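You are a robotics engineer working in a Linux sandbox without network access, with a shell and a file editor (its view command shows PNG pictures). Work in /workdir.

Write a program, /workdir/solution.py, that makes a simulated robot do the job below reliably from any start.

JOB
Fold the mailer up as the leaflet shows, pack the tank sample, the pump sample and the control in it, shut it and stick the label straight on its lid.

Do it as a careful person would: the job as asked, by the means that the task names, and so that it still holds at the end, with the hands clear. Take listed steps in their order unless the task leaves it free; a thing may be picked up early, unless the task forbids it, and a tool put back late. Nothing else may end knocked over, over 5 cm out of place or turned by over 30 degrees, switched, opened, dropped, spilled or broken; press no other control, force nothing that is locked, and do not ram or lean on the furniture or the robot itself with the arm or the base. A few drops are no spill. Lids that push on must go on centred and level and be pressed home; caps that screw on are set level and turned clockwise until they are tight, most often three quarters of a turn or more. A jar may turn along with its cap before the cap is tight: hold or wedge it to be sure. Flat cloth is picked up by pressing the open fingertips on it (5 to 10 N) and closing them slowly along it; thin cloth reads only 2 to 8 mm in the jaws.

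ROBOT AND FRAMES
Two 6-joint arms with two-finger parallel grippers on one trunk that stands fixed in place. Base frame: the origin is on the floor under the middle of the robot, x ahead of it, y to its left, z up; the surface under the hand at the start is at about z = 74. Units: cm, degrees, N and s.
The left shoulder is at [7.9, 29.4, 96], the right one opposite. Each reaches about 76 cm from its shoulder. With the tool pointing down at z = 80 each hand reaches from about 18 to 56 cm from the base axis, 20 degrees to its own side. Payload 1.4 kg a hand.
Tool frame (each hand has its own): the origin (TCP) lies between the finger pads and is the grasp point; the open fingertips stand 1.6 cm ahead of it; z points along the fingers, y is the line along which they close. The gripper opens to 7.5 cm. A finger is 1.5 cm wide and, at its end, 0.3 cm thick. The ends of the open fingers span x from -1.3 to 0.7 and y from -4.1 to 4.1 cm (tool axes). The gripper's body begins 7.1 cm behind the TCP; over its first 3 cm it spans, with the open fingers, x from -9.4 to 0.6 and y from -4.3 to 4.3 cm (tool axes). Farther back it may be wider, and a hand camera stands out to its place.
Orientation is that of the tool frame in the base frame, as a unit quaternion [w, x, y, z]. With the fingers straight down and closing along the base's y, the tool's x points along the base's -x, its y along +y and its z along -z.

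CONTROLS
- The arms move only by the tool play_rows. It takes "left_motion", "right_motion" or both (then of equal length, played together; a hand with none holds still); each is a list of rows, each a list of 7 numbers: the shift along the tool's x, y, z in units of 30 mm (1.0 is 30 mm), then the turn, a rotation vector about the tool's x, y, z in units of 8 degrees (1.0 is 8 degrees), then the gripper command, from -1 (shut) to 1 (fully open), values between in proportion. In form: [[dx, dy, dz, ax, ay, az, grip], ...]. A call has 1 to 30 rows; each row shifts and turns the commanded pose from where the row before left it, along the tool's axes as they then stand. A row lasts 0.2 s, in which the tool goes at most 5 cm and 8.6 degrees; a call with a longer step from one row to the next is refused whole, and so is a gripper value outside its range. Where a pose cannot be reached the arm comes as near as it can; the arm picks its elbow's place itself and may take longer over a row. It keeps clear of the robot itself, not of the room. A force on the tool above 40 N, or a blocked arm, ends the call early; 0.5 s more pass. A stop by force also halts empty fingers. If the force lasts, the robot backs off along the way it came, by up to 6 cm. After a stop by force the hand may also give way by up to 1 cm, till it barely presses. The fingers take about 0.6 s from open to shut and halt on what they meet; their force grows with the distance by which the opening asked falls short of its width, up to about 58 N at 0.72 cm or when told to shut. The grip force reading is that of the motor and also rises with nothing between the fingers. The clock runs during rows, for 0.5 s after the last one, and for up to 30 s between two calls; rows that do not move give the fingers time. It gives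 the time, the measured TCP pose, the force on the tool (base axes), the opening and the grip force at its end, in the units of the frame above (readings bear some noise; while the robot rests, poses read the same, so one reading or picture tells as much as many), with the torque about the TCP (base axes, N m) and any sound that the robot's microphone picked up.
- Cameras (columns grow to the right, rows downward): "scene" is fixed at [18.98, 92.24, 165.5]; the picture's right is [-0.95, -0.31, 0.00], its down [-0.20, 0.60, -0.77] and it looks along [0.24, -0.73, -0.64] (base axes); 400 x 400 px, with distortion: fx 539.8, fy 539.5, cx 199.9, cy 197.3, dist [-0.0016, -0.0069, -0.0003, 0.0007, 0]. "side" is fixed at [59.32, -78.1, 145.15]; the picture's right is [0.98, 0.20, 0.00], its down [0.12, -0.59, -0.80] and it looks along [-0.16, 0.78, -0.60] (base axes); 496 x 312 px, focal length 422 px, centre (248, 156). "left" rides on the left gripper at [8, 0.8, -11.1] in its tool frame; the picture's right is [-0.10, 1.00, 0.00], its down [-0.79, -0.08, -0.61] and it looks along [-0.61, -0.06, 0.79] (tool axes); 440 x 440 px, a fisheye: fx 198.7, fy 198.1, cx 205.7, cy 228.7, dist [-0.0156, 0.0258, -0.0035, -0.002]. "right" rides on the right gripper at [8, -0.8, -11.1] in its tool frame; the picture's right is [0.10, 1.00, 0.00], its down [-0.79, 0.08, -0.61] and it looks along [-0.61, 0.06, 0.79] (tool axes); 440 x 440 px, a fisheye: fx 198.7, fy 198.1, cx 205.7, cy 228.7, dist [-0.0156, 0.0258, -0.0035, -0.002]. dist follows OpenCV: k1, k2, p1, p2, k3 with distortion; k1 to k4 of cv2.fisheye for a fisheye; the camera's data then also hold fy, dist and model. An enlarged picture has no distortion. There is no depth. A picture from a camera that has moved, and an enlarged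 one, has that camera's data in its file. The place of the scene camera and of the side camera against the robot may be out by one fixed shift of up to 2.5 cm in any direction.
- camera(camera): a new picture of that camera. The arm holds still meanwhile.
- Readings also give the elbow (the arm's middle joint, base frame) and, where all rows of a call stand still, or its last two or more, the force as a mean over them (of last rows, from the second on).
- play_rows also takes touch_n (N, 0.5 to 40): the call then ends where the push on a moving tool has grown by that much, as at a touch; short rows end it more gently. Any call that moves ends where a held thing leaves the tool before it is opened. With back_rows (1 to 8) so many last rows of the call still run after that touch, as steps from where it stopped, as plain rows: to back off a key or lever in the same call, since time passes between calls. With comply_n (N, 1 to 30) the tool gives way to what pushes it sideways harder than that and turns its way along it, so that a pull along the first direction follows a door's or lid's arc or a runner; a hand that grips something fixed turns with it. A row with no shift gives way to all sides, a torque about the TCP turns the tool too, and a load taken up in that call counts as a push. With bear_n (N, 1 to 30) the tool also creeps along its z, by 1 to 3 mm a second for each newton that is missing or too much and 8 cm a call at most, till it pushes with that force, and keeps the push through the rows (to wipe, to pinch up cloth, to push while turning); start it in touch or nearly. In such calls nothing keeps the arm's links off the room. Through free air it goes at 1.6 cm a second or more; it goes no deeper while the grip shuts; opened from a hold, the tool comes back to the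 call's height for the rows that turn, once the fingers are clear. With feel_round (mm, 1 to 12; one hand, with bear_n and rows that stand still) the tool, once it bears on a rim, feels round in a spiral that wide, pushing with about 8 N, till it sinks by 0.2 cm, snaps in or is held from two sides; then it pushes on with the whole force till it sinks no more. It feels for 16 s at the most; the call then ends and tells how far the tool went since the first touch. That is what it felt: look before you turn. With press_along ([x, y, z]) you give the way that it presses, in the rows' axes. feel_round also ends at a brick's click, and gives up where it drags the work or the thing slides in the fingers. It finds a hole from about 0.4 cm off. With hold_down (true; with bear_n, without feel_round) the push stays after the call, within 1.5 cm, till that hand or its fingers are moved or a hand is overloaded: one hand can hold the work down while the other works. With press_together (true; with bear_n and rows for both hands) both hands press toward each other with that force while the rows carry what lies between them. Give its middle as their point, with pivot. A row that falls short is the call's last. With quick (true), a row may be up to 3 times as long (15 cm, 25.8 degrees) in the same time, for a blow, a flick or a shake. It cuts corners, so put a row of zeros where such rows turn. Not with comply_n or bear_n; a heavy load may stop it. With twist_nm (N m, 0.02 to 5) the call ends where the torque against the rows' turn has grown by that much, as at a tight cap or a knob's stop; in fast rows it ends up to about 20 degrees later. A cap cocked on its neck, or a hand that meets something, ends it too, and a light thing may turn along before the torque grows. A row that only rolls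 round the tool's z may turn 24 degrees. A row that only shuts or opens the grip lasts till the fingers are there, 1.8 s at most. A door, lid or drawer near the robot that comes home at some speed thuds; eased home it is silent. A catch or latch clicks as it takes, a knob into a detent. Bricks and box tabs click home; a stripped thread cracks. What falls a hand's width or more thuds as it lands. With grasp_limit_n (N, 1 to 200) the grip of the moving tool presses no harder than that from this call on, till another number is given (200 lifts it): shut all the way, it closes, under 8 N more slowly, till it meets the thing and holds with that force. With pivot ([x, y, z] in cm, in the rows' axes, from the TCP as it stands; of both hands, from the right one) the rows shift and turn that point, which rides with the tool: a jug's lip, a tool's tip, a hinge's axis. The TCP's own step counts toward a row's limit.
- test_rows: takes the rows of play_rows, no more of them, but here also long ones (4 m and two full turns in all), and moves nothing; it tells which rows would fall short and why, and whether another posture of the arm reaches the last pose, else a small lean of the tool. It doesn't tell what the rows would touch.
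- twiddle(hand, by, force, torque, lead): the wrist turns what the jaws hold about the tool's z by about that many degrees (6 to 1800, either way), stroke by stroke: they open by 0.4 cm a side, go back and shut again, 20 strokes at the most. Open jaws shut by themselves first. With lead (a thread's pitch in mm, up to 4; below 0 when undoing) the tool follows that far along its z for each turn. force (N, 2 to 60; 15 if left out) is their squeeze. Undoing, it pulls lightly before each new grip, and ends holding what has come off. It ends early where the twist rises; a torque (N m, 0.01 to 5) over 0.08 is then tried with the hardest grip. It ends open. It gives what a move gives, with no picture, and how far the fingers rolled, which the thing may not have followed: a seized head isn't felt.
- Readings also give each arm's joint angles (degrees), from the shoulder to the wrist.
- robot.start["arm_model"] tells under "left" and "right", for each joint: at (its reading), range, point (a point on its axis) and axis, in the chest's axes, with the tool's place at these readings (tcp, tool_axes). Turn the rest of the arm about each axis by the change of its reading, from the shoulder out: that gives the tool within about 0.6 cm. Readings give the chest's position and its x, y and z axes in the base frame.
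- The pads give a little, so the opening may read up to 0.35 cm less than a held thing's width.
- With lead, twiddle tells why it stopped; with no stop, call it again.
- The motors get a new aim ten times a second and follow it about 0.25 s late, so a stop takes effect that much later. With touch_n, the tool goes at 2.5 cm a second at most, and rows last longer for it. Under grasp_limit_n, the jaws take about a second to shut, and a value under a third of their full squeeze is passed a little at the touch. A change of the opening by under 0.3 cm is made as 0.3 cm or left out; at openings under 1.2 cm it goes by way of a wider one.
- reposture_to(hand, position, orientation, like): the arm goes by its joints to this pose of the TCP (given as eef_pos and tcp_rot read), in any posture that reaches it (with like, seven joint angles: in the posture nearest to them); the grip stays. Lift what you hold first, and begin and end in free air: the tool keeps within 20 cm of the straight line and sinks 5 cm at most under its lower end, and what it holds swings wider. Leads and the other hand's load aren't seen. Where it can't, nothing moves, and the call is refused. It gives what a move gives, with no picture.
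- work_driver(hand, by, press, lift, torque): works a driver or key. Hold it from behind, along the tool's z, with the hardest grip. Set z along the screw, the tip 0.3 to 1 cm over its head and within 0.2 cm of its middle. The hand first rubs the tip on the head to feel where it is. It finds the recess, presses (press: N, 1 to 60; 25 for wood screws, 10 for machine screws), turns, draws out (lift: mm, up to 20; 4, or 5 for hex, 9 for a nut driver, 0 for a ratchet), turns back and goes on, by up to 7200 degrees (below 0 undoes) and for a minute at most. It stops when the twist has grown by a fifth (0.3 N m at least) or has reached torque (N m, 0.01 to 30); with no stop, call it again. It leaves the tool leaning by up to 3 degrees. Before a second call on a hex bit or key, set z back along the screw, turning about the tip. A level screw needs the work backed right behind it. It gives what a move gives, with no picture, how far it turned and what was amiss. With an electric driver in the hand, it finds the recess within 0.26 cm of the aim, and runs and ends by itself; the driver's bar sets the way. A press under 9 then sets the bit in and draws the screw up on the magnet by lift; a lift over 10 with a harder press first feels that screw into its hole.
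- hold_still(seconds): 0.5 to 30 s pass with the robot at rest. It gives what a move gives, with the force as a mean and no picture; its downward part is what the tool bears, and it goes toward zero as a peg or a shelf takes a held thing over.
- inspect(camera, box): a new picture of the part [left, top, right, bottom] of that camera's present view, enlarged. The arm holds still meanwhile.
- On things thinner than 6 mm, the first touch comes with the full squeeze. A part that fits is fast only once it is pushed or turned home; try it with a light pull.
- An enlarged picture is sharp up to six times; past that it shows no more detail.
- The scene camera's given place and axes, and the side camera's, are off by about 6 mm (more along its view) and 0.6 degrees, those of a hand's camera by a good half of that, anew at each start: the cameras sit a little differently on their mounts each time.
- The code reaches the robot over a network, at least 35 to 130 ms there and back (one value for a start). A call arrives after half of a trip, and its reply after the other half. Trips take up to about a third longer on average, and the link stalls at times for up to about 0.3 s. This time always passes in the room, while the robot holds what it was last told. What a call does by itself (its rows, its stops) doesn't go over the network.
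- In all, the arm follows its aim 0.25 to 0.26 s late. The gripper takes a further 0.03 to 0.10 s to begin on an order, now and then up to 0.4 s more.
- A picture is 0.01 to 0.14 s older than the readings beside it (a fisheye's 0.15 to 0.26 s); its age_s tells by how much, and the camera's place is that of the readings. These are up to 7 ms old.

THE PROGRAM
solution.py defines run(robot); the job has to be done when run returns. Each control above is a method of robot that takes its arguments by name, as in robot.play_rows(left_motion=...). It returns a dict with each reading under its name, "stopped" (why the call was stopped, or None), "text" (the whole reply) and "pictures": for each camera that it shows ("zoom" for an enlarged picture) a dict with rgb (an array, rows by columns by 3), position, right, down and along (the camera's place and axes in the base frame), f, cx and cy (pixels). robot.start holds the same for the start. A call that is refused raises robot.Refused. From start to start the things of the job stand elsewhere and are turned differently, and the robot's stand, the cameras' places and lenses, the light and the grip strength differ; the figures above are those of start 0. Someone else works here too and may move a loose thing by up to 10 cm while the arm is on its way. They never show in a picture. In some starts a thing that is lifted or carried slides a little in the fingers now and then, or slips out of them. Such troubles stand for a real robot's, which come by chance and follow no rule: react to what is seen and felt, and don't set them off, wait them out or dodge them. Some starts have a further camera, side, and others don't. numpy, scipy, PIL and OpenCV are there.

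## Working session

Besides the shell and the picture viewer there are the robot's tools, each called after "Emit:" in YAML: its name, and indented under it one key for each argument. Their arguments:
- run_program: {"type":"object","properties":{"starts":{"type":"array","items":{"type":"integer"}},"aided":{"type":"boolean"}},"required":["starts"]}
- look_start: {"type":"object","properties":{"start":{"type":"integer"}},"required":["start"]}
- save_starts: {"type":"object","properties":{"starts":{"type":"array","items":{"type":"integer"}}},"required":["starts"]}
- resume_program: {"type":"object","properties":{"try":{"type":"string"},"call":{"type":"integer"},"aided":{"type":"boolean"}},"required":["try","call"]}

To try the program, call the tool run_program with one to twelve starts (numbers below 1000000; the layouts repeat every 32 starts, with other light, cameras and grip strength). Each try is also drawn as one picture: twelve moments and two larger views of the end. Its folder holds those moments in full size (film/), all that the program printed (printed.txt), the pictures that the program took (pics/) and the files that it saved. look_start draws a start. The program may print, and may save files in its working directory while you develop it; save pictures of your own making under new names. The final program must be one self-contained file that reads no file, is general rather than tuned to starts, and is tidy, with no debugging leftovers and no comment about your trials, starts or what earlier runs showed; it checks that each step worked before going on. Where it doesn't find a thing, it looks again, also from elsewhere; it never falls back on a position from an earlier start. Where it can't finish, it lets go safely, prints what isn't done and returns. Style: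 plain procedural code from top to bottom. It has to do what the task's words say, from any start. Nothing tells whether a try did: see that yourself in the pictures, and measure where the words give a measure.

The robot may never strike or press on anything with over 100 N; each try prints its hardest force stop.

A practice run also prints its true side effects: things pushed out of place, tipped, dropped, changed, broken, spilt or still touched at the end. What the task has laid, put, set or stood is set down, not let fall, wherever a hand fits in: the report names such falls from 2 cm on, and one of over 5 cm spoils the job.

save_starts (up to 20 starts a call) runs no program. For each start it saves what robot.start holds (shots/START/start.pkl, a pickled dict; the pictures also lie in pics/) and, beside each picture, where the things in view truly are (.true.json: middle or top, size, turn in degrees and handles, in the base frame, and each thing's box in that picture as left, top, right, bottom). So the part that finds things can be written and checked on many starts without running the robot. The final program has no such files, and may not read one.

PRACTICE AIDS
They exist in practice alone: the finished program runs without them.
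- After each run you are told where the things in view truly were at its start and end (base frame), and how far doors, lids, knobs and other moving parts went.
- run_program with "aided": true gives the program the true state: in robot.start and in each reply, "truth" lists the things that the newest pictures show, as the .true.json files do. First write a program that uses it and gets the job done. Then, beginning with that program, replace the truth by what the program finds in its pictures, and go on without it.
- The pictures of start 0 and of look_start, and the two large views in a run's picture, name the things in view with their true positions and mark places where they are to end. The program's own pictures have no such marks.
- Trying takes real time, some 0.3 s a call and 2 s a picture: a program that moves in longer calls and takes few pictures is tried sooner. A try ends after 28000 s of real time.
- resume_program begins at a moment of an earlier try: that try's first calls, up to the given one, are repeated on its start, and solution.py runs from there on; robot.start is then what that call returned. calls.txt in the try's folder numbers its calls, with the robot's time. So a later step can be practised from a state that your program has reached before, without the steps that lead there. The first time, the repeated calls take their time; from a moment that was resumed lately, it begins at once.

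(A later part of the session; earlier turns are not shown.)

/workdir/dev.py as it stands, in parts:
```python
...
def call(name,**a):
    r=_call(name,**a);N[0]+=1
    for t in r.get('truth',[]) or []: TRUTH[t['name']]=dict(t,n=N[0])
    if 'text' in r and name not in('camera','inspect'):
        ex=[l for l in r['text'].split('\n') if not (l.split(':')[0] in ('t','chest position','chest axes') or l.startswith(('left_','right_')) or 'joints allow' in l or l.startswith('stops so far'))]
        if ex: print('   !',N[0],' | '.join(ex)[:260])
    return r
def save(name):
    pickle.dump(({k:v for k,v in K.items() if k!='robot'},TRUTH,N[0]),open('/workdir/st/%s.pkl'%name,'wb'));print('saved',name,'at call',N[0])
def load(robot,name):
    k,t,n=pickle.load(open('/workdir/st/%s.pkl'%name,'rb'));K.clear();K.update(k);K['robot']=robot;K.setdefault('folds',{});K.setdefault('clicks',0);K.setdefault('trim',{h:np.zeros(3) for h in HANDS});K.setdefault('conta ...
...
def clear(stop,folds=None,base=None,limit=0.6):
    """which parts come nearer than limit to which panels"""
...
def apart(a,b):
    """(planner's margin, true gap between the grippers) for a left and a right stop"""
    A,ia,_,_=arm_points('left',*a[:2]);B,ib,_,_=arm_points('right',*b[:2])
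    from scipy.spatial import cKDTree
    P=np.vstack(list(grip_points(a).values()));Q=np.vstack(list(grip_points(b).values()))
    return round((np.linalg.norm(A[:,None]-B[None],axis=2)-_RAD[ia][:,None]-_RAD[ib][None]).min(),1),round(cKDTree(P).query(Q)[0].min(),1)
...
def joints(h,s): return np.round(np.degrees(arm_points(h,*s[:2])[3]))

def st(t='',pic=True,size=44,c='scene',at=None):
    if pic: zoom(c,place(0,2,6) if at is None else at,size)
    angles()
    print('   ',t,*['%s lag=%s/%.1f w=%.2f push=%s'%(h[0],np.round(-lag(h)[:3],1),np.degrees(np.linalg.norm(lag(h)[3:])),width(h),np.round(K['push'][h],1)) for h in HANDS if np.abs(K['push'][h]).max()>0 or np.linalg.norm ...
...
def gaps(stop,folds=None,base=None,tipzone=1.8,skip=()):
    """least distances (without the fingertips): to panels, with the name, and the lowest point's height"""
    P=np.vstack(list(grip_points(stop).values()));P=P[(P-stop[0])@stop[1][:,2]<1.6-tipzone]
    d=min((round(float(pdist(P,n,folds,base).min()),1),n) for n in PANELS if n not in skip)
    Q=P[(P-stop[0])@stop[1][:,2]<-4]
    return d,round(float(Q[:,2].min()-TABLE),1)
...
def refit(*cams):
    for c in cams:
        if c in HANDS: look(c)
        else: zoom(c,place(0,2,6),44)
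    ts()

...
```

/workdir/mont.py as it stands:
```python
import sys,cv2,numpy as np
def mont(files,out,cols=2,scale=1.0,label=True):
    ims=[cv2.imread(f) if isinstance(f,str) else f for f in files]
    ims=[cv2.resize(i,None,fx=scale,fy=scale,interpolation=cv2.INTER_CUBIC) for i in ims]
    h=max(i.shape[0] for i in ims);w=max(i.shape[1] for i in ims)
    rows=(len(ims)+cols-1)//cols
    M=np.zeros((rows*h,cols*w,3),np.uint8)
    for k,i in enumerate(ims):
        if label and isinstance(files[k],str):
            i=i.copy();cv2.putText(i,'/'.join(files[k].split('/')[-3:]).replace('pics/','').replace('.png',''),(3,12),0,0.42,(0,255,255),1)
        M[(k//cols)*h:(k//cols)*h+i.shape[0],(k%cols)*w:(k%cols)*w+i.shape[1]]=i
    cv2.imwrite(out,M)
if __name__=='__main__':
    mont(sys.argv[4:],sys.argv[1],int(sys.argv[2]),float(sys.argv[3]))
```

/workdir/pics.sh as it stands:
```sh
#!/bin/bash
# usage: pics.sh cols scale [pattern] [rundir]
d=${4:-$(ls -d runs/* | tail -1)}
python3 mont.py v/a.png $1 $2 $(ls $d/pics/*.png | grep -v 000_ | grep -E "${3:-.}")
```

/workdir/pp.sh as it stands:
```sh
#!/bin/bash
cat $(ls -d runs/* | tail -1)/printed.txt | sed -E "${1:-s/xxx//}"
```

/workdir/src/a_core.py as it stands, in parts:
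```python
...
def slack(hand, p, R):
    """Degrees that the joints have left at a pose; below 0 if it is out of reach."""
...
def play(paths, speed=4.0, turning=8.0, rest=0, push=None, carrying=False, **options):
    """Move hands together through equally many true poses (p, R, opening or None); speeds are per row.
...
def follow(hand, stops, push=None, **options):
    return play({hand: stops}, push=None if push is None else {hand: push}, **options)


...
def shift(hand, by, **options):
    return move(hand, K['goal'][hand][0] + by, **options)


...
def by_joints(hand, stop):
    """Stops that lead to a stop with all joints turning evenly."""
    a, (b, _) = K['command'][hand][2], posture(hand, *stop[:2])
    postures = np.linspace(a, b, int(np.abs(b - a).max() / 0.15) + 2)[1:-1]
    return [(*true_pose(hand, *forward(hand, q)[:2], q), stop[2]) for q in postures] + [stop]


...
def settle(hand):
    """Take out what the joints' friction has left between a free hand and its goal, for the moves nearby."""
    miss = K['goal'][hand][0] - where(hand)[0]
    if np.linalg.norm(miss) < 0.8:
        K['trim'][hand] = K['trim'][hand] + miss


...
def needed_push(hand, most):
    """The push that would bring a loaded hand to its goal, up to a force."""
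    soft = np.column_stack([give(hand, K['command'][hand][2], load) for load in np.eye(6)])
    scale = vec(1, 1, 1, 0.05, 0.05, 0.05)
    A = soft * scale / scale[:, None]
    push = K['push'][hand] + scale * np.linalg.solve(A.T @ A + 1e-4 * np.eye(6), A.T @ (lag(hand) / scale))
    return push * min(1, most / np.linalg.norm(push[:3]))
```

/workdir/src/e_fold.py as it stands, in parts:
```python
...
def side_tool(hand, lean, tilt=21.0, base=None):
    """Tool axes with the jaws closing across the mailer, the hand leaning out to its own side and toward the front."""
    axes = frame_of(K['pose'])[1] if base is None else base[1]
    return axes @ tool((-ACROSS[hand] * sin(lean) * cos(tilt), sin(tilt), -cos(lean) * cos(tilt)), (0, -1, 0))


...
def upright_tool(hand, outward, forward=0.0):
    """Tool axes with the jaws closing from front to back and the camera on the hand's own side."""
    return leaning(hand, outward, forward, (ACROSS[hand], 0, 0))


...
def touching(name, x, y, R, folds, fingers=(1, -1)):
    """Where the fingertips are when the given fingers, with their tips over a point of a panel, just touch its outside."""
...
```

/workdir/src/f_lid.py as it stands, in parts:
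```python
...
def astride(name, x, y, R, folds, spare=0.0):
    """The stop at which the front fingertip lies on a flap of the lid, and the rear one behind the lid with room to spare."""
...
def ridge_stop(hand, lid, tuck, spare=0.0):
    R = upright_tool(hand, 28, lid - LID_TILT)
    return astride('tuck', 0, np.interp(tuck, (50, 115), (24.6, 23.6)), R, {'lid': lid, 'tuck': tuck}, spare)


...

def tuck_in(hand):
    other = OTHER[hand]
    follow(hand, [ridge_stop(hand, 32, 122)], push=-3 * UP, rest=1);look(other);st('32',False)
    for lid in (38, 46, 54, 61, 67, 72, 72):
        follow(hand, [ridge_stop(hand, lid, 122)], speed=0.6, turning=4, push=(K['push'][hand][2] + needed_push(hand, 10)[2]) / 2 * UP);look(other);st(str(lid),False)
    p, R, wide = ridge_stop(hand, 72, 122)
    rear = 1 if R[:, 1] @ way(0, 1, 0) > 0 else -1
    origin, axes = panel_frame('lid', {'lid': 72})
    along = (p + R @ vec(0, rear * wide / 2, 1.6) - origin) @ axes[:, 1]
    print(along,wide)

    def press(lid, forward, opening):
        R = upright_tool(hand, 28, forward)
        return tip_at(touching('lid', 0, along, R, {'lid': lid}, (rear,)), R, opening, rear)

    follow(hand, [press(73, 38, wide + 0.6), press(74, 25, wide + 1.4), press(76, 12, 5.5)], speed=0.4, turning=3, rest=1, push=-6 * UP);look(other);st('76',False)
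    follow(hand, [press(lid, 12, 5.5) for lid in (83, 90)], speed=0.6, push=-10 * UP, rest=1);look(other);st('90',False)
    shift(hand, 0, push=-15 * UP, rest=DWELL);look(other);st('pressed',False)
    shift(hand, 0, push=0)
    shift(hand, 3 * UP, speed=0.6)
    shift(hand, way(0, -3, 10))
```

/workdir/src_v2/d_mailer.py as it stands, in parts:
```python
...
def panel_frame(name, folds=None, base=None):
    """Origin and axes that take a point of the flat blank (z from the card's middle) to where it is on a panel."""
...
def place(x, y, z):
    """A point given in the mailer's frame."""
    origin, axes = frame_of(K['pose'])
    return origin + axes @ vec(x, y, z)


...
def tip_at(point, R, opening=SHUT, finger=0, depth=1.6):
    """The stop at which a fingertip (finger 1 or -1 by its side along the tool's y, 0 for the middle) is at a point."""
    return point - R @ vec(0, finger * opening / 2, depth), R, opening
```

Emit:
resume_program:
  try: "100_start29"
  call: 295
  aided: true

```text
start 29: the program ran to its end; ended at 473 s after 30 calls; force stops 0; side effects: none; picture: runs/101_start29/film.png
truly, at the start (base frame, cm): mailer middle [39.6, -6.9, 74.1], turned -90.0 degrees; tank sample middle [58.1, 24.5, 75.7], turned -67.0 degrees; mailer inside top [40.0, -6.9, 74.3], turned -90.0 degrees; pump sample middle [47.1, 17.0, 75.7], turned -46.0 degrees; control middle [58.3, 9.7, 75.7], turned 124.0 degrees; label middle [48.1, -35.8, 81.5], turned -74.0 degrees; mailer right outer wall middle [39.6, -18.6, 74.1], turned to -0.0 degrees (shut 90.0, open 0.0); mailer right front ear middle [31.7, -17.6, 74.1], turned to -0.0 degrees (shut 90.0, open 0.0); mailer right wall top middle [39.6, -21.9, 74.1], turned to -0.0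 degrees (shut 90.0, open 0.0); red lead middle [38.4, 56.0, 74.2]; mailer right inner wall middle [39.6, -25.0, 74.1], turned to -0.0 degrees (shut 90.0, open 0.0); white lead middle [38.4, 44.0, 74.2]; mailer front wall middle [31.6, -6.9, 74.1], turned to 0.0 degrees (shut 90.0, open 0.0); mailer right back ear middle [47.5, -17.6, 74.1], turned to 0.0 degrees (shut 90.0, open 0.0); mailer back wall middle [47.7, -6.9, 74.1], turned to -0.0 degrees (shut 90.0, open 0.0); red plug middle [50.4, 53.8, 74.6], turned -90.0 degrees
truly, at the end (base frame, cm): mailer middle [42.6, 0.1, 74.1], turned -89.0 degrees; tank sample middle [58.1, 24.5, 75.7], turned -67.0 degrees; pump sample middle [43.1, 25.4, 75.7], turned -37.0 degrees; control middle [54.8, 19.6, 75.7], turned 60.0 degrees; label middle [48.1, -35.8, 81.5], turned -74.0 degrees; mailer tuck flap middle [37.0, 0.0, 85.2], turned to 43.8 degrees (shut 90.0, open 0.0); mailer left wall top middle [42.5, 8.6, 80.0], turned to 80.2 degrees (shut 90.0, open 0.0); mailer left lid wing middle [42.3, 7.3, 81.1], turned to 103.2 degrees (shut 90.0, open 0.0); mailer left outer wall middle [42.5, 8.9, 77.1], turned to 89.6 degrees (shut 90.0, open 0.0); mailer lid middle [43.6, 0.1, 82.8], turned to 54.1 degrees (shut 90.0, open 0.0); mailer front wall middle [37.5, 0.0, 77.0], turned to 90.8 degrees (shut 90.0, open 0.0); mailer right lid wing middle [42.5, -7.7, 81.1], turned to 88.0 degrees (shut 90.0, open 0.0); mailer right wall top middle [42.8, -8.5, 80.0], turned to 80.4 degrees (shut 90.0, open 0.0); mailer back wall middle [47.7, 0.1, 77.1], turned to 91.1 degrees (shut 90.0, open 0.0); mailer right inner wall middle [42.8, -8.1, 77.2], turned to 98.8 degrees (shut 90.0, open 0.0); mailer right outer wall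 middle [42.8, -8.8, 77.1], turned to 89.6 degrees (shut 90.0, open 0.0)
truly, parts that move: mailer right outer wall turns from 90 (shut) to 0 (open) degrees: -0 at the start, -0 to 89.6 on the way, 89.6 at the end; mailer right front ear turns from 90 (shut) to 0 (open) degrees: -0 at the start, -0 to -0 on the way, -0 at the end; mailer right wall top turns from 90 (shut) to 0 (open) degrees: -0 at the start, -0 to 80.4 on the way, 80.4 at the end; mailer right inner wall turns from 90 (shut) to 0 (open) degrees: -0 at the start, -0 to 98.8 on the way, 98.8 at the end; mailer front wall turns from 90 (shut) to 0 (open) degrees: 0 at the start, 0 to 91.3 on the way, 90.8 at the end; mailer right back ear turns from 90 (shut) to 0 (open) degrees: 0 at the start, 0 to 0 on the way, 0 at the end; mailer back wall turns from 90 (shut) to 0 (open) degrees: -0 at the start, -0 to 91.3 on the way, 91.1 at the end; mailer left lid wing turns from 90 (shut) to 0 (open) degrees: 172 at the start, 103.2 to 172 on the way, 103.2 at the end
   ! 296 stopped in row 2 (right hand): the held thing left the tool; the commanded pose is now the measured one
   T#298 [41.9, 0.3, 74.1] -89.0 0 lid=36 Rlidwing=87 Llidwing=103 tuckflap=107
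    32 l lag=[-0.2 0 -0.5]/0.8 w=5.05 push=[0 0 0 0 0 0] r lag=[-0.5 0.2 0.2]/1.3 w=3.00 push=[0 0 -3 0 0 0]
   T#300 [41.9, 0.3, 74.1] -89.0 0 lid=43 Rlidwing=88 Llidwing=103 tuckflap=106
    38 l lag=[-0.2 0 -0.5]/0.8 w=5.05 push=[0 0 0 0 0 0] r lag=[-0.5 0.1 0.1]/1.4 w=3.04 push=[0 0 -3.5 0 0 0]
   T#302 [42.7, 0.1, 74.1] -89.0 0 lid=59 Rlidwing=88 Llidwing=103 tuckflap=99
    46 l lag=[-0.2 0 -0.5]/0.8 w=5.05 push=[0 0 0 0 0 0] r lag=[-0.4 -0.1 -0.8]/1.6 w=3.04 push=[0 0 -4 0 0 0]
   T#304 [42.7, 0.0, 74.1] -89.0 0 lid=66 Rlidwing=88 Llidwing=103 tuckflap=91
    54 l lag=[-0.2 0 -0.5]/0.8 w=5.05 push=[0 0 0 0 0 0] r lag=[-0.5 -0.1 -0.7]/1.6 w=3.00 push=[0 0 -2.9 0 0 0]
   T#306 [43.4, 0.0, 74.1] -90.0 0 lid=72 Rlidwing=88 Llidwing=103 tuckflap=77
    61 l lag=[-0.2 0 -0.5]/0.8 w=5.05 push=[0 0 0 0 0 0] r lag=[-0.4 0 -0.6]/1.4 w=2.97 push=[0 0 -2 0 0 0]
   T#308 [43.7, 0.1, 74.1] -90.0 0 lid=73 Rlidwing=88 Llidwing=103 tuckflap=75
    67 l lag=[-0.2 0 -0.5]/0.8 w=5.05 push=[0 0 0 0 0 0] r lag=[0 0.1 0]/0.6 w=2.97 push=[0 0 -1.2 0 0 0]
   T#310 [43.8, 0.1, 74.1] -90.0 0 lid=77 Rlidwing=89 Llidwing=103 tuckflap=74
    72 l lag=[-0.2 0 -0.5]/0.8 w=5.05 push=[0 0 0 0 0 0] r lag=[-0.1 0.1 0]/0.6 w=2.97 push=[0 0 -1.5 0 0 0]
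   T#312 [43.8, 0.1, 74.1] -90.0 0 lid=78 Rlidwing=89 Llidwing=103 tuckflap=72
    72 l lag=[-0.2 0 -0.5]/0.8 w=5.05 push=[0 0 0 0 0 0] r lag=[0 0 -0.1]/0.4 w=2.97 push=[0 0 -1.8 0 0 0]
18.121155323715417 3.014882282568301
   T#314 [43.3, -0.4, 74.2] -89.0 0 lid=85 Rlidwing=89 Llidwing=103 tuckflap=53
    76 l lag=[-0.2 0 -0.5]/0.8 w=5.05 push=[0 0 0 0 0 0] r lag=[-0.3 -0.6 -1.1]/2.1 w=5.51 push=[0 0 -6 0 0 0]
   T#316 [43.3, -0.4, 74.1] -89.0 0 lid=87 Rlidwing=89 ~Llidwing=103 tuckflap=36
    90 l lag=[-0.2 0 -0.5]/0.8 w=5.05 push=[0 0 0 0 0 0] r lag=[-0.1 -0.5 0.1]/1.7 w=5.48 push=[0 0 -10 0 0 0]
   T#318 [43.3, -0.4, 74.1] -89.0 0 lid=88 Rlidwing=89 ~Llidwing=103 tuckflap=22
    pressed l lag=[-0.2 0 -0.5]/0.8 w=5.05 push=[0 0 0 0 0 0] r lag=[-0.1 -0.5 -0.2]/1.7 w=5.48 push=[0 0 -15 0 0 0]
   T#323 [42.6, 0.1, 74.1] -89.0 0 lid=54 Rlidwing=88 Llidwing=103 tuckflap=44
   T#325 [42.6, 0.1, 74.1] -89.0 0 lid=54 Rlidwing=88 Llidwing=103 tuckflap=44
saved shut at call 325
```

```bash
cd /workdir; cat > t.py <<'E'
from dev import *
k,t,n=pickle.load(open('st/half.pkl','rb'));K.update(k)
print(K['pose'],K['folds'])
for lean in (50,55):
 for tilt in (0,5):
  for x in (-1.5,):
    R=side_tool('left',lean,tilt)
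    s=tip_at(place(x,5.3+0.65,0.2),R)
    print(lean,tilt,x,slack('left',*s[:2]),joints('left',s),gaps(s,skip=('back',)),clear(s,limit=1.2),[apart(s,ridge_stop('right',l,120)) for l in (30,50,70)])
E
python3 t.py
```

```text
[40.7 0.22 -90.17] {'front': 89.5, 'back': 91.3, 'lid': 27.3, 'left front ear': 89.4, 'left back ear': 89.4, 'left outer': 89.6, 'left top': 80.2, 'left inner': 99.0, 'right front ear': 89.4, 'right back ear': 89.6, 'right outer': 89.6, 'right top': 80.4, 'right inner': 98.8, 'right wing': 87.1, 'left wing': 172.0, 'tuck': 30.2}
50 0 -1.5 32.47176072142884 [17 64 76 22 42 24] ((0.0, 'left outer'), 2.4) ['fp-table 0.0', 'fp-base 0.1', 'fp-back 0.0', 'fp-lid 0.4', 'fp-left back ear 0.2', 'fp-left outer 0.0', 'fp-left top 0.5', 'fp-left inner 0.4', 'fp-left wing 0.5', 'fm-table 0.2', 'fm-base 0.1', 'fm-back 0.0', 'fm-lid 0.1', 'fm-left back ear 0.4', 'fm-left outer 0.6', 'fm-left top 0.4', 'fm-left inner 0.4', 'fm-left wing 0.2', 'body-back 0.2', 'body-lid 0.3', 'body-left back ear 0.3', 'body-left outer 0.1', 'body-left top 0.5', 'body-left inner 0.5', 'body-left wing 0.4'] [(np.float64(10.2), np.float64(7.0)), (np.float64(11.0), np.float64(7.7)), (np.float64(10.4), np.float64(8.6))]
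50 5 -1.5 34.99201316961016 [18 60 85 10 45 29] ((0.0, 'left back ear'), 2.4) ['fp-table -0.0', 'fp-base 0.1', 'fp-back 0.0', 'fp-lid 0.4', 'fp-left back ear 0.0', 'fp-left outer 0.0', 'fp-left top 0.3', 'fp-left inner 0.0', 'fp-left wing 0.4', 'fm-table 0.2', 'fm-base 0.2', 'fm-back 0.0', 'fm-lid 0.0', 'fm-left back ear 0.3', 'fm-left outer 0.6', 'fm-left top 0.3', 'fm-left inner 0.1', 'fm-left wing 0.0', 'body-back 0.3', 'body-lid 0.0', 'body-left back ear 0.0', 'body-left outer 0.0', 'body-left top 0.3', 'body-left inner 0.0', 'body-left wing 0.0'] [(np.float64(10.1), np.float64(6.6)), (np.float64(10.6), np.float64(7.2)), (np.float64(9.7), np.float64(8.0))]
55 0 -1.5 27.620730611919853 [16 65 78 17 38 25] ((0.0, 'left outer'), 1.6) ['fp-table 0.0', 'fp-base 0.1', 'fp-back 0.0', 'fp-lid 0.9', 'fp-left back ear 0.2', 'fp-left outer 0.0', 'fp-left top 0.8', 'fp-left inner 0.5', 'fp-left wing 0.9', 'fm-table 0.2', 'fm-base 0.2', 'fm-back 0.0', 'fm-lid 0.1', 'fm-left back ear 0.2', 'fm-left outer 0.2', 'fm-left top 0.4', 'fm-left inner 0.5', 'fm-left wing 0.3', 'body-back 0.2', 'body-lid 0.4', 'body-left back ear 0.3', 'body-left outer 0.1', 'body-left top 0.5', 'body-left inner 0.5', 'body-left wing 0.4'] [(np.float64(11.1), np.float64(7.7)), (np.float64(11.9), np.float64(8.3)), (np.float64(11.2), np.float64(9.1))]
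55 5 -1.5 30.240182891624656 [16 61 87 4 40 31] ((0.0, 'left back ear'), 1.5) ['fp-table -0.0', 'fp-base 0.1', 'fp-back 0.0', 'fp-lid 0.9', 'fp-left back ear 0.0', 'fp-left outer 0.0', 'fp-left top 0.8', 'fp-left inner 0.0', 'fp-left wing 0.9', 'fm-table 0.2', 'fm-base 0.2', 'fm-back 0.0', 'fm-lid 0.0', 'fm-left back ear 0.0', 'fm-left outer 0.2', 'fm-left top 0.3', 'fm-left inner 0.0', 'fm-left wing 0.0', 'body-back 0.3', 'body-lid 0.0', 'body-left back ear 0.0', 'body-left outer 0.0', 'body-left top 0.1', 'body-left inner 0.0', 'body-left wing 0.0'] [(np.float64(10.9), np.float64(7.3)), (np.float64(11.5), np.float64(7.8)), (np.float64(10.5), np.float64(8.4))]
```

```bash
cd /workdir; python3 - <<'E'
s=open('src/f_lid.py').read()
i=s.index('def tuck_in')
s=s[:i]+'''def stand_behind(hand):
    """Set the shut fingers on the table behind the mailer, as a stop for it."""
    R = side_tool(hand, 52, -5)
    stops = [tip_at(place(x * ACROSS[hand], y, z), R) for x, y, z in ((12, 9, 7), (2, 7.6, 1.5), (1, 6.4, 0.7), (1, 6.0, 0.2))]
    assert follow(hand, by_joints(hand, stops[0]) + stops[1:2], speed=3)
    follow(hand, stops[2:3], speed=0.8)
    settle(hand)
    follow(hand, stops[3:], speed=0.4)
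    shift(hand, 0, push=-9 * UP)


def tuck_in(hand):
    other = OTHER[hand]
    for lid in (32, 38, 46, 54, 61, 67, 72, 72):
        follow(hand, [ridge_stop(hand, lid, 120)], speed=0.6, turning=4, push=(K['push'][hand] + needed_push(hand, 8)) / 2);st(str(lid))
    p, R, wide = ridge_stop(hand, 72, 120)
    rear = 1 if R[:, 1] @ way(0, 1, 0) > 0 else -1
    origin, axes = panel_frame('lid', {'lid': 72})
    along = (p + R @ vec(0, rear * wide / 2, 1.6) - origin) @ axes[:, 1]
    print(along,wide)

    def press(lid, forward, opening):
        R = upright_tool(hand, 28, forward)
        return tip_at(touching('lid', 0, along, R, {'lid': lid}, (rear,)), R, opening, rear)

    follow(hand, [press(73, 38, wide + 0.6), press(74, 25, wide + 1.4), press(76, 12, 5.5)], speed=0.4, turning=3, rest=1, push=-4 * UP);st('76')
    follow(hand, [press(lid, 12, 5.5) for lid in (83, 90)], speed=0.6, push=-8 * UP, rest=1);st('90')
    shift(hand, 0, push=-15 * UP, rest=DWELL);st('pressed')
    shift(hand, 0, push=0)
    shift(hand, 3 * UP, speed=0.6)
    shift(hand, way(0, -3, 10))
'''
open('src/f_lid.py','w').write(s)
E
cat > solution.py <<'E'
import sys; sys.path.insert(0,'/workdir')
from dev import *
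def run(robot):
    load(robot,'half');K['brief']=True
    refit('scene')
    stand_behind('left');st('behind');save('behind')
    tuck_in('right');refit('scene')
    call('hold_still',seconds=10);refit('scene')
    save('shut')
E
```

```text
(no output)
```

Emit:
resume_program:
  try: "100_start29"
  call: 295
  aided: true

```text
start 29: the program ran to its end; ended at 483 s after 35 calls; force stops 0; side effects: none; picture: runs/102_start29/film.png
truly, at the start (base frame, cm): mailer middle [39.6, -6.9, 74.1], turned -90.0 degrees; tank sample middle [58.1, 24.5, 75.7], turned -67.0 degrees; mailer inside top [40.0, -6.9, 74.3], turned -90.0 degrees; pump sample middle [47.1, 17.0, 75.7], turned -46.0 degrees; control middle [58.3, 9.7, 75.7], turned 124.0 degrees; label middle [48.1, -35.8, 81.5], turned -74.0 degrees; mailer right outer wall middle [39.6, -18.6, 74.1], turned to -0.0 degrees (shut 90.0, open 0.0); mailer right front ear middle [31.7, -17.6, 74.1], turned to -0.0 degrees (shut 90.0, open 0.0); mailer right wall top middle [39.6, -21.9, 74.1], turned to -0.0 degrees (shut 90.0, open 0.0); red lead middle [38.4, 56.0, 74.2]; mailer right inner wall middle [39.6, -25.0, 74.1], turned to -0.0 degrees (shut 90.0, open 0.0); white lead middle [38.4, 44.0, 74.2]; mailer front wall middle [31.6, -6.9, 74.1], turned to 0.0 degrees (shut 90.0, open 0.0); mailer right back ear middle [47.5, -17.6, 74.1], turned to 0.0 degrees (shut 90.0, open 0.0); mailer back wall middle [47.7, -6.9, 74.1], turned to -0.0 degrees (shut 90.0, open 0.0); red plug middle [50.4, 53.8, 74.6], turned -90.0 degrees
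truly, at the end (base frame, cm): mailer middle [42.6, -0.3, 74.1], turned -85.0 degrees; tank sample middle [58.1, 24.5, 75.7], turned -67.0 degrees; pump sample middle [43.1, 25.4, 75.7], turned -37.0 degrees; control middle [54.8, 19.6, 75.7], turned 60.0 degrees; label middle [48.1, -35.8, 81.5], turned -74.0 degrees; mailer back wall middle [47.7, 0.1, 77.1], turned to 91.1 degrees (shut 90.0, open 0.0); mailer tuck flap middle [37.0, -0.8, 85.1], turned to 46.8 degrees (shut 90.0, open 0.0); mailer left outer wall middle [41.9, 8.5, 77.1], turned to 89.6 degrees (shut 90.0, open 0.0); mailer lid middle [43.6, -0.2, 82.8], turned to 54.0 degrees (shut 90.0, open 0.0); mailer left wall top middle [41.9, 8.2, 80.0], turned to 80.2 degrees (shut 90.0, open 0.0); mailer left lid wing middle [41.8, 6.9, 81.1], turned to 103.2 degrees (shut 90.0, open 0.0); mailer front wall middle [37.6, -0.7, 77.0], turned to 90.9 degrees (shut 90.0, open 0.0); mailer right inner wall middle [43.3, -8.4, 77.2], turned to 98.8 degrees (shut 90.0, open 0.0); mailer right outer wall middle [43.4, -9.1, 77.1], turned to 89.6 degrees (shut 90.0, open 0.0); mailer right lid wing middle [43.0, -8.1, 81.1], turned to 88.0 degrees (shut 90.0, open 0.0); mailer right wall top middle [43.4, -8.8, 80.0], turned to 80.3 degrees (shut 90.0, open 0.0)
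truly, parts that move: mailer right outer wall turns from 90 (shut) to 0 (open) degrees: -0 at the start, -0 to 89.6 on the way, 89.6 at the end; mailer right front ear turns from 90 (shut) to 0 (open) degrees: -0 at the start, -0 to -0 on the way, -0 at the end; mailer right wall top turns from 90 (shut) to 0 (open) degrees: -0 at the start, -0 to 80.4 on the way, 80.3 at the end; mailer right inner wall turns from 90 (shut) to 0 (open) degrees: -0 at the start, -0 to 98.8 on the way, 98.8 at the end; mailer front wall turns from 90 (shut) to 0 (open) degrees: 0 at the start, 0 to 91.3 on the way, 90.9 at the end; mailer right back ear turns from 90 (shut) to 0 (open) degrees: 0 at the start, 0 to 0 on the way, 0 at the end; mailer back wall turns from 90 (shut) to 0 (open) degrees: -0 at the start, -0 to 91.3 on the way, 91.1 at the end; mailer tuck flap turns from 90 (shut) to 0 (open) degrees: 108.2 at the start, 24.2 to 108.2 on the way, 46.8 at the end
2, 74.1] -89.0 0 lid=47 Rlidwing=88 Llidwing=103 tuckflap=98
    32 l lag=[0.1 0.1 -0.3]/0.8 w=0.00 push=[0 0 -9 0 0 0] r lag=[-1.5 0.1 -0.9]/3.8 w=3.14 push=[0.1 0 -6.9 0 -0.1 0]
   T#305 [42.3, -0.3, 74.1] -87.0 0 lid=56 Rlidwing=88 Llidwing=103 tuckflap=96
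    38 l lag=[0.3 0 -0.3]/1.0 w=0.00 push=[0 0 -9 0 0 0] r lag=[-1.2 -0.5 -1.2]/3.7 w=3.14 push=[0.9 -0.2 -6.2 -0.1 -0.1 0]
   ! 306 stopped in row 3 (right hand): the held thing left the tool; the commanded pose is now the measured one
   T#308 [42.8, -0.4, 74.1] -85.0 0 lid=64 Rlidwing=88 Llidwing=103 tuckflap=82
    46 l lag=[0.8 -0.2 0]/1.9 w=0.00 push=[0 0 -9 0 0 0] r lag=[-1 -0.8 -1.3]/3.4 w=3.07 push=[1.4 0 -5.2 -0.1 -0.2 -0.1]
   T#310 [42.8, -0.5, 74.1] -85.0 0 lid=72 Rlidwing=88 Llidwing=103 tuckflap=82
    54 l lag=[0.8 -0.2 0]/2.0 w=0.00 push=[0 0 -9 0 0 0] r lag=[-0.8 -0.9 -1.4]/3.0 w=3.04 push=[2 0.3 -4.6 0 -0.2 -0.1]
   T#312 [42.9, -0.5, 74.1] -85.0 0 lid=76 Rlidwing=89 Llidwing=103 tuckflap=82
    61 l lag=[0.8 -0.2 0]/2.0 w=0.00 push=[0 0 -9 0 0 0] r lag=[-0.5 -0.9 -1.1]/2.9 w=3.04 push=[2.1 0.6 -3.3 -0.1 -0.2 -0.1]
   T#314 [43.0, -0.2, 74.2] -85.0 0 lid=77 Rlidwing=89 Llidwing=103 tuckflap=82
    67 l lag=[1 -0.2 0]/2.6 w=0.00 push=[0 0 -9 0 0 0] r lag=[-0.4 -0.3 -0.4]/1.6 w=3.04 push=[2 1.1 -2.8 0 -0.3 -0.1]
   T#316 [43.2, -0.1, 74.1] -86.0 0 lid=77 Rlidwing=89 Llidwing=103 tuckflap=83
    72 l lag=[1.1 -0.2 0]/3.0 w=0.00 push=[0 0 -9 0 0 0] r lag=[-0.2 0 0]/0.5 w=3.07 push=[2.6 1.7 -3.5 0 -0.5 -0.1]
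   T#318 [43.2, -0.1, 74.1] -86.0 0 lid=77 Rlidwing=89 Llidwing=103 tuckflap=83
    72 l lag=[1.1 -0.2 0]/3.0 w=0.00 push=[0 0 -9 0 0 0] r lag=[-0.2 0 -0.1]/0.4 w=3.07 push=[3.3 2.3 -4.1 0 -0.5 -0.2]
18.185881369228046 3.0669979770324107
   T#320 [43.0, -0.5, 74.1] -85.0 0 lid=82 Rlidwing=89 Llidwing=103 tuckflap=61
    76 l lag=[1.1 -0.1 0]/2.7 w=0.00 push=[0 0 -9 0 0 0] r lag=[-0.1 -0.4 -0.7]/1.3 w=5.51 push=[0 0 -4 0 0 0]
   T#322 [43.0, -0.5, 74.1] -85.0 0 lid=87 Rlidwing=89 Llidwing=103 tuckflap=40
    90 l lag=[0.9 -0.1 0]/2.2 w=0.00 push=[0 0 -9 0 0 0] r lag=[0 -0.4 0.2]/1.0 w=5.48 push=[0 0 -8 0 0 0]
   T#324 [43.0, -0.5, 74.1] -85.0 0 lid=88 Rlidwing=89 Llidwing=103 tuckflap=24
    pressed l lag=[0.9 -0.1 0]/2.2 w=0.00 push=[0 0 -9 0 0 0] r lag=[-0.1 -0.3 -0.2]/1.2 w=5.48 push=[0 0 -15 0 0 0]
   T#328 [42.6, -0.3, 74.1] -85.0 0 lid=54 ~Rlidwing=88 Llidwing=103 tuckflap=47
   T#330 [42.6, -0.3, 74.1] -85.0 0 lid=54 ~Rlidwing=88 Llidwing=103 tuckflap=47
saved shut at call 330
```

```bash
cd /workdir; ./pp.sh | head -12; ./pics.sh 4 0.8
```

```text
   T#296 [41.9, 0.2, 74.1] -89.0 0 lid=31 Rlidwing=87 Llidwing=103 tuckflap=108
   T#301 [41.9, 0.2, 74.1] -89.0 0 lid=32 Rlidwing=87 Llidwing=103 tuckflap=107
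    behind l lag=[0 0 -0.3]/0.9 w=0.00 push=[0 0 -9 0 0 0] r lag=[-0.3 0.1 -0.1]/0.9 w=3.17 push=[0 0 -7 0 0 0]
saved behind at call 301
   T#303 [42.0, 0.2, 74.1] -89.0 0 lid=47 Rlidwing=88 Llidwing=103 tuckflap=98
    32 l lag=[0.1 0.1 -0.3]/0.8 w=0.00 push=[0 0 -9 0 0 0] r lag=[-1.5 0.1 -0.9]/3.8 w=3.14 push=[0.1 0 -6.9 0 -0.1 0]
   T#305 [42.3, -0.3, 74.1] -87.0 0 lid=56 Rlidwing=88 Llidwing=103 tuckflap=96
    38 l lag=[0.3 0 -0.3]/1.0 w=0.00 push=[0 0 -9 0 0 0] r lag=[-1.2 -0.5 -1.2]/3.7 w=3.14 push=[0.9 -0.2 -6.2 -0.1 -0.1 0]
   ! 306 stopped in row 3 (right hand): the held thing left the tool; the commanded pose is now the measured one
   T#308 [42.8, -0.4, 74.1] -85.0 0 lid=64 Rlidwing=88 Llidwing=103 tuckflap=82
    46 l lag=[0.8 -0.2 0]/1.9 w=0.00 push=[0 0 -9 0 0 0] r lag=[-1 -0.8 -1.3]/3.4 w=3.07 push=[1.4 0 -5.2 -0.1 -0.2 -0.1]
   T#310 [42.8, -0.5, 74.1] -85.0 0 lid=72 Rlidwing=88 Llidwing=103 tuckflap=82
```

View /workdir/v/a.png

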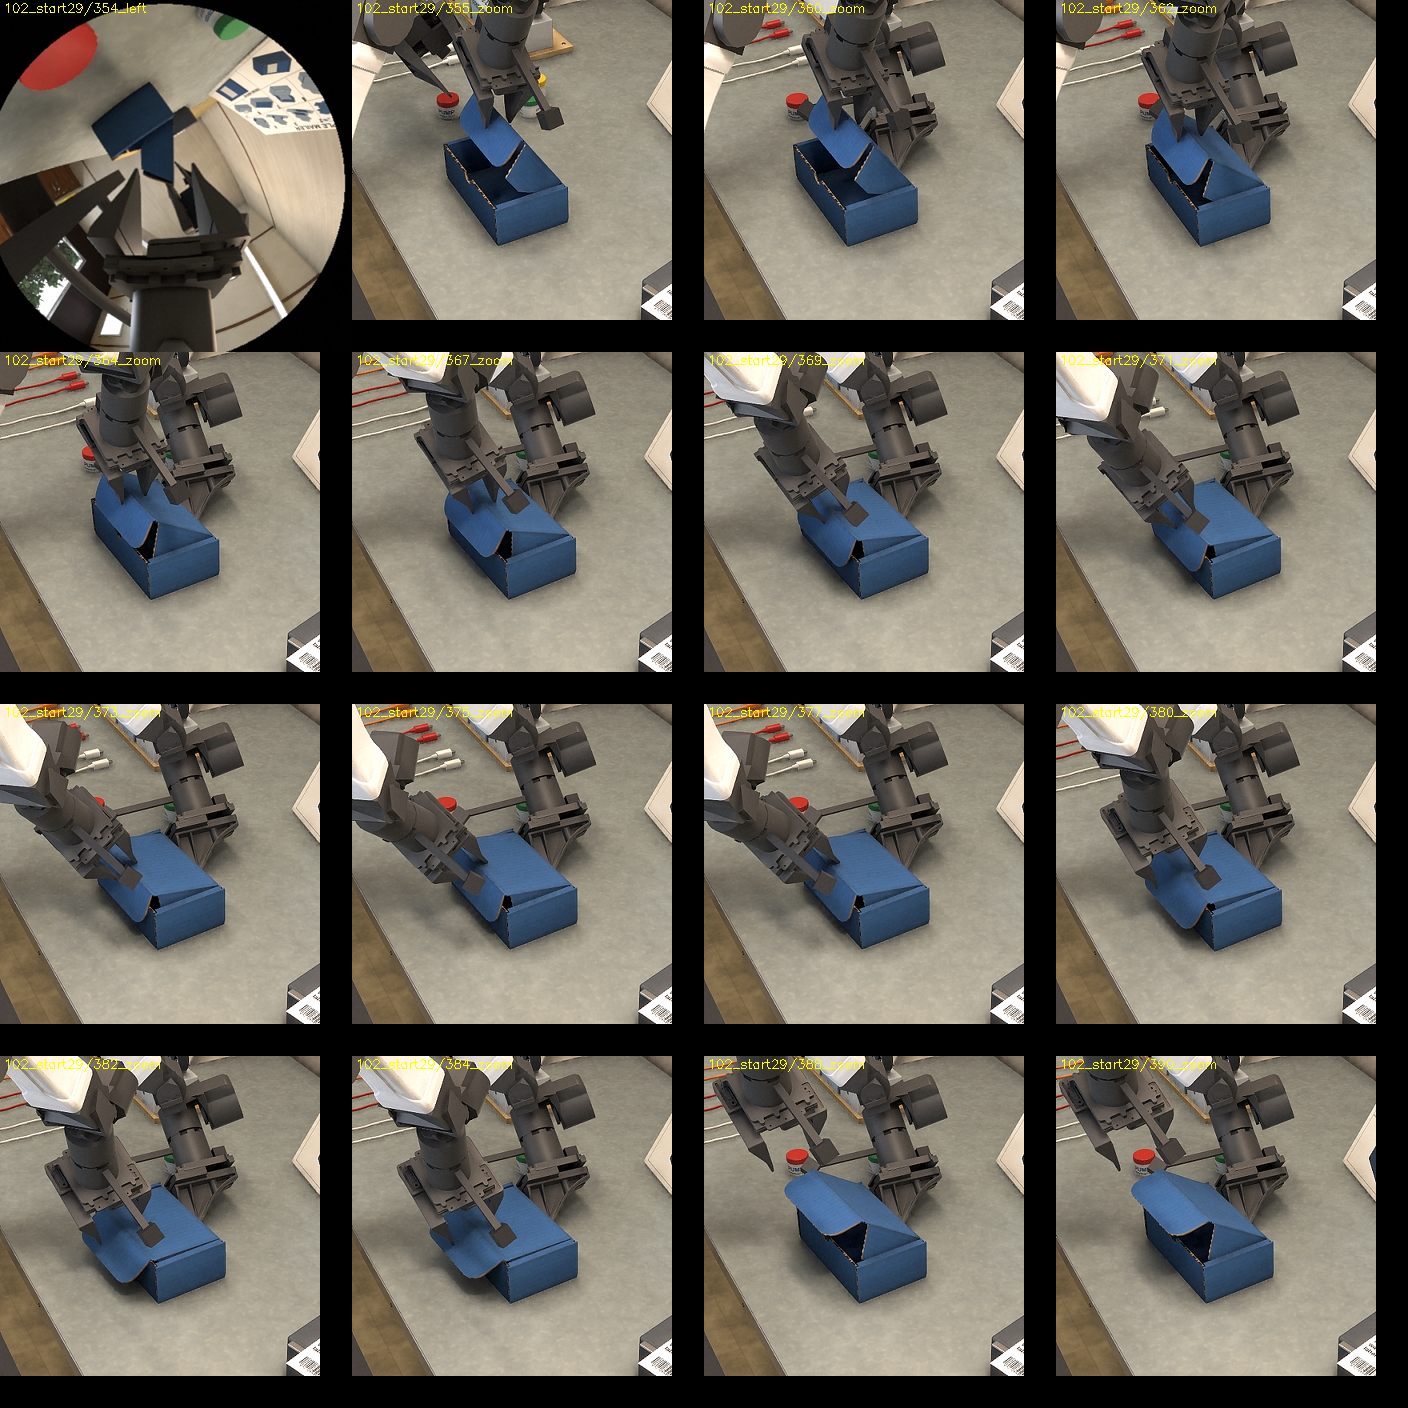

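```bash
cd /workdir; python3 - <<'E'
s=open('src/f_lid.py').read()
s=s.replace("return astride('tuck', 0, np.interp(tuck, (50, 115), (24.6, 23.6)), R,","return astride('tuck', 0, 24.7, R,")
s=s.replace("""    for lid in (32, 38, 46, 54, 61, 67, 72, 72):
        follow(hand, [ridge_stop(hand, lid, 120)], speed=0.6, turning=4, push=(K['push'][hand] + needed_push(hand, 8)) / 2);st(str(lid))
    p, R, wide = ridge_stop(hand, 72, 120)
""","""    shift(hand, 0, push=-2.5 * UP)
    for lid in (31, 38, 46, 54, 61, 66, 70):
        follow(hand, [ridge_stop(hand, lid, 120)], speed=0.6, turning=4, push=way(0, np.interp(lid, (30, 60), (0, 2)), -2.5));st(str(lid))
    p, R, wide = ridge_stop(hand, 70, 120)
""").replace("origin, axes = panel_frame('lid', {'lid': 72})","origin, axes = panel_frame('lid', {'lid': 70})").replace("shift(hand, 0, push=-9 * UP)","shift(hand, 0, push=-16 * UP)")
s=s.replace("press(73, 38, wide + 0.6), press(74, 25, wide + 1.4), press(76, 12, 5.5)","press(71, 36, wide + 0.6), press(73, 25, wide + 1.4), press(76, 12, 6.5)").replace("press(lid, 12, 5.5)","press(lid, 12, 6.5)")
open('src/f_lid.py','w').write(s)
E
cat > solution.py <<'E'
import sys; sys.path.insert(0,'/workdir')
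from dev import *
def run(robot):
    load(robot,'behind');K['brief']=True
    shift('left',0,push=-16*UP)
    tuck_in('right');refit('scene')
    call('hold_still',seconds=10);refit('scene')
    save('shut')
E
```

```text
(no output)
```

Emit:
resume_program:
  try: "102_start29"
  call: 301
  aided: true

```text
start 29: the program ran to its end; ended at 482 s after 28 calls; force stops 0; side effects: none; picture: runs/103_start29/film.png
truly, at the start (base frame, cm): mailer middle [39.6, -6.9, 74.1], turned -90.0 degrees; tank sample middle [58.1, 24.5, 75.7], turned -67.0 degrees; mailer inside top [40.0, -6.9, 74.3], turned -90.0 degrees; pump sample middle [47.1, 17.0, 75.7], turned -46.0 degrees; control middle [58.3, 9.7, 75.7], turned 124.0 degrees; label middle [48.1, -35.8, 81.5], turned -74.0 degrees; mailer right outer wall middle [39.6, -18.6, 74.1], turned to -0.0 degrees (shut 90.0, open 0.0); mailer right front ear middle [31.7, -17.6, 74.1], turned to -0.0 degrees (shut 90.0, open 0.0); mailer right wall top middle [39.6, -21.9, 74.1], turned to -0.0 degrees (shut 90.0, open 0.0); red lead middle [38.4, 56.0, 74.2]; mailer right inner wall middle [39.6, -25.0, 74.1], turned to -0.0 degrees (shut 90.0, open 0.0); white lead middle [38.4, 44.0, 74.2]; mailer front wall middle [31.6, -6.9, 74.1], turned to 0.0 degrees (shut 90.0, open 0.0); mailer right back ear middle [47.5, -17.6, 74.1], turned to 0.0 degrees (shut 90.0, open 0.0); mailer back wall middle [47.7, -6.9, 74.1], turned to -0.0 degrees (shut 90.0, open 0.0); red plug middle [50.4, 53.8, 74.6], turned -90.0 degrees
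truly, at the end (base frame, cm): mailer middle [42.8, -0.2, 74.1], turned -88.0 degrees; tank sample middle [58.1, 24.5, 75.7], turned -67.0 degrees; mailer inside top [43.2, -0.2, 74.3], turned -88.0 degrees; pump sample middle [43.1, 25.4, 75.7], turned -37.0 degrees; control middle [54.8, 19.6, 75.7], turned 60.0 degrees; label middle [48.1, -35.8, 81.5], turned -74.0 degrees; mailer back wall middle [47.8, -0.1, 77.1], turned to 91.2 degrees (shut 90.0, open 0.0); mailer lid middle [42.8, -0.2, 79.7], turned to 91.5 degrees (shut 90.0, open 0.0); mailer left lid wing middle [42.7, 7.0, 77.7], turned to 103.2 degrees (shut 90.0, open 0.0); mailer left inner wall middle [42.5, 7.9, 77.2], turned to 98.9 degrees (shut 90.0, open 0.0); mailer left outer wall middle [42.5, 8.6, 77.1], turned to 89.6 degrees (shut 90.0, open 0.0); mailer left wall top middle [42.5, 8.3, 80.0], turned to 80.3 degrees (shut 90.0, open 0.0); mailer tuck flap middle [37.9, -0.4, 76.9], turned to 88.0 degrees (shut 90.0, open 0.0); mailer front wall middle [37.6, -0.4, 77.0], turned to 89.3 degrees (shut 90.0, open 0.0); mailer right lid wing middle [43.1, -8.0, 77.6], turned to 89.0 degrees (shut 90.0, open 0.0); mailer right inner wall middle [43.0, -8.4, 77.2], turned to 98.9 degrees (shut 90.0, open 0.0)
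truly, parts that move: mailer right outer wall turns from 90 (shut) to 0 (open) degrees: -0 at the start, -0 to -0 on the way, -0 at the end; mailer right front ear turns from 90 (shut) to 0 (open) degrees: -0 at the start, -0 to -0 on the way, -0 at the end; mailer right wall top turns from 90 (shut) to 0 (open) degrees: -0 at the start, -0 to 80.4 on the way, 80.3 at the end; mailer right inner wall turns from 90 (shut) to 0 (open) degrees: -0 at the start, -0 to 98.9 on the way, 98.9 at the end; mailer front wall turns from 90 (shut) to 0 (open) degrees: 0 at the start, 0 to 89.8 on the way, 89.3 at the end; mailer right back ear turns from 90 (shut) to 0 (open) degrees: 0 at the start, 0 to 0 on the way, 0 at the end; mailer back wall turns from 90 (shut) to 0 (open) degrees: -0 at the start, -0 to 91.3 on the way, 91.2 at the end; mailer tuck flap turns from 90 (shut) to 0 (open) degrees: 108.2 at the start, 88 to 108.2 on the way, 88 at the end
   T#305 [42.1, 0.2, 74.1] -89.0 0 lid=35 Rlidwing=87 Llidwing=103 tuckflap=104
    31 l lag=[0.1 0 -0.4]/2.1 w=0.00 push=[0 0 -16 0 0 0] r lag=[-0.6 0.2 0.5]/2.0 w=4.19 push=[0.1 0 -2.5 0 0 0]
   T#307 [42.1, 0.2, 74.1] -89.0 0 lid=43 Rlidwing=88 Llidwing=103 tuckflap=107
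    38 l lag=[0.1 0 -0.4]/1.9 w=0.00 push=[0 0 -16 0 0 0] r lag=[-0.5 0.2 0.2]/1.7 w=4.19 push=[0.5 0 -2.5 0 0 0]
   T#309 [42.7, 0.1, 74.1] -89.0 0 lid=52 Rlidwing=88 Llidwing=103 tuckflap=107
    46 l lag=[0.6 -0.2 -0.4]/1.0 w=0.00 push=[0 0 -16 0 0 0] r lag=[-0.1 0.1 0]/0.7 w=4.19 push=[1.1 0 -2.5 0 0 0]
   T#311 [42.9, 0.1, 74.1] -89.0 0 lid=60 Rlidwing=88 Llidwing=103 tuckflap=106
    54 l lag=[0.8 -0.3 -0.4]/1.4 w=0.00 push=[0 0 -16 0 0 0] r lag=[0.1 0 -0.1]/0.3 w=4.22 push=[1.6 0 -2.5 0 0 0]
   T#313 [43.0, 0.0, 74.1] -89.0 0 lid=66 Rlidwing=88 Llidwing=103 tuckflap=105
    61 l lag=[0.9 -0.3 -0.4]/1.6 w=0.00 push=[0 0 -16 0 0 0] r lag=[0.1 0 0]/0.3 w=4.19 push=[2 0 -2.5 0 0 0]
   T#315 [43.1, 0.0, 74.1] -89.0 0 lid=69 Rlidwing=88 Llidwing=103 tuckflap=104
    66 l lag=[1 -0.3 -0.4]/1.6 w=0.00 push=[0 0 -16 0 0 0] r lag=[0.1 -0.1 0.2]/0.6 w=4.19 push=[2 0 -2.5 0 0 0]
   T#317 [43.2, 0.0, 74.1] -88.0 0 lid=71 Rlidwing=88 Llidwing=103 tuckflap=103
    70 l lag=[1.1 -0.3 -0.5]/2.0 w=0.00 push=[0 0 -16 0 0 0] r lag=[0.1 -0.1 0.5]/0.8 w=4.16 push=[2 0 -2.5 0 0 0]
17.05838204289521 4.183666236059051
   T#319 [42.8, -0.2, 74.1] -88.0 0 lid=82 Rlidwing=89 Llidwing=103 tuckflap=97
    76 l lag=[1.1 -0.3 -0.5]/2.0 w=0.00 push=[0 0 -16 0 0 0] r lag=[-0.2 -0.6 -0.6]/1.0 w=6.50 push=[0 0 -4 0 0 0]
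   T#321 [42.6, -0.4, 74.1] -88.0 0 lid=92 Rlidwing=89 Llidwing=103 tuckflap=88
    90 l lag=[1.1 -0.3 -0.5]/2.0 w=0.00 push=[0 0 -16 0 0 0] r lag=[-0.3 -0.6 -0.4]/1.9 w=6.47 push=[0 0 -8 0 0 0]
   T#323 [42.6, -0.4, 74.1] -88.0 0 lid=92 Rlidwing=89 Llidwing=103 tuckflap=88
    pressed l lag=[1.1 -0.3 -0.5]/2.0 w=0.00 push=[0 0 -16 0 0 0] r lag=[-0.4 -0.7 -0.7]/2.1 w=6.47 push=[0 0 -15 0 0 0]
   T#327 [42.8, -0.2, 74.1] -88.0 0 lid=92 Rlidwing=89 Llidwing=103 tuckflap=88
   T#329 [42.8, -0.2, 74.1] -88.0 0 lid=92 Rlidwing=89 Llidwing=103 tuckflap=88
saved shut at call 329
```

```bash
cd /workdir; python3 - <<'E'
s=open('src/f_lid.py').read()
i=s.index('def tuck_in')
s=s[:i]+'''def tuck_in(hand, tuck=132):
    """Bring the lid down with the tuck flap held in, let the flap go behind the front wall and press the lid home."""
    other, pose = OTHER[hand], K['pose']
    shift(hand, 0, push=-2.5 * UP)
    for lid in (31, 38, 45, 52, 59, 65, 70):
        back = way(0, np.interp(lid, (30, 55), (0, 2.5)), 0)
        K['pose'] = pose + np.r_[way(0, max(0, -lag(other)[:3] @ way(0, 1, 0)), 0)[:2], 0]
        play({hand: [ridge_stop(hand, lid, tuck)], other: [(*K['goal'][other], None)]}, speed=0.6, turning=4,
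             push={hand: back - 2.5 * UP, other: -1.5 * back - 14 * UP});st(str(lid))
    p, R, wide = ridge_stop(hand, 70, tuck)
    rear = 1 if R[:, 1] @ way(0, 1, 0) > 0 else -1
    origin, axes = panel_frame('lid', {'lid': 70})
    along = (p + R @ vec(0, rear * wide / 2, 1.6) - origin) @ axes[:, 1]

    def press(lid, forward, opening):
        R = upright_tool(hand, 28, forward)
        return tip_at(touching('lid', 0, along, R, {'lid': lid}, (rear,)), R, opening, rear)

    play({hand: [press(71, 36, wide + 0.6), press(73, 25, wide + 1.4), press(76, 12, 6.5)], other: [(*K['goal'][other], None)] * 3},
         speed=0.4, turning=3, rest=1, push={hand: -4 * UP, other: -12 * UP});st('76')
    follow(hand, [press(lid, 12, 6.5) for lid in (83, 90)], speed=0.6, push=-10 * UP, rest=DWELL);st('90')
    shift(hand, 0, push=0)
    shift(hand, 3 * UP, speed=0.6)
    shift(hand, way(0, -3, 10))
'''
open('src/f_lid.py','w').write(s)
E
```

```text
(no output)
```

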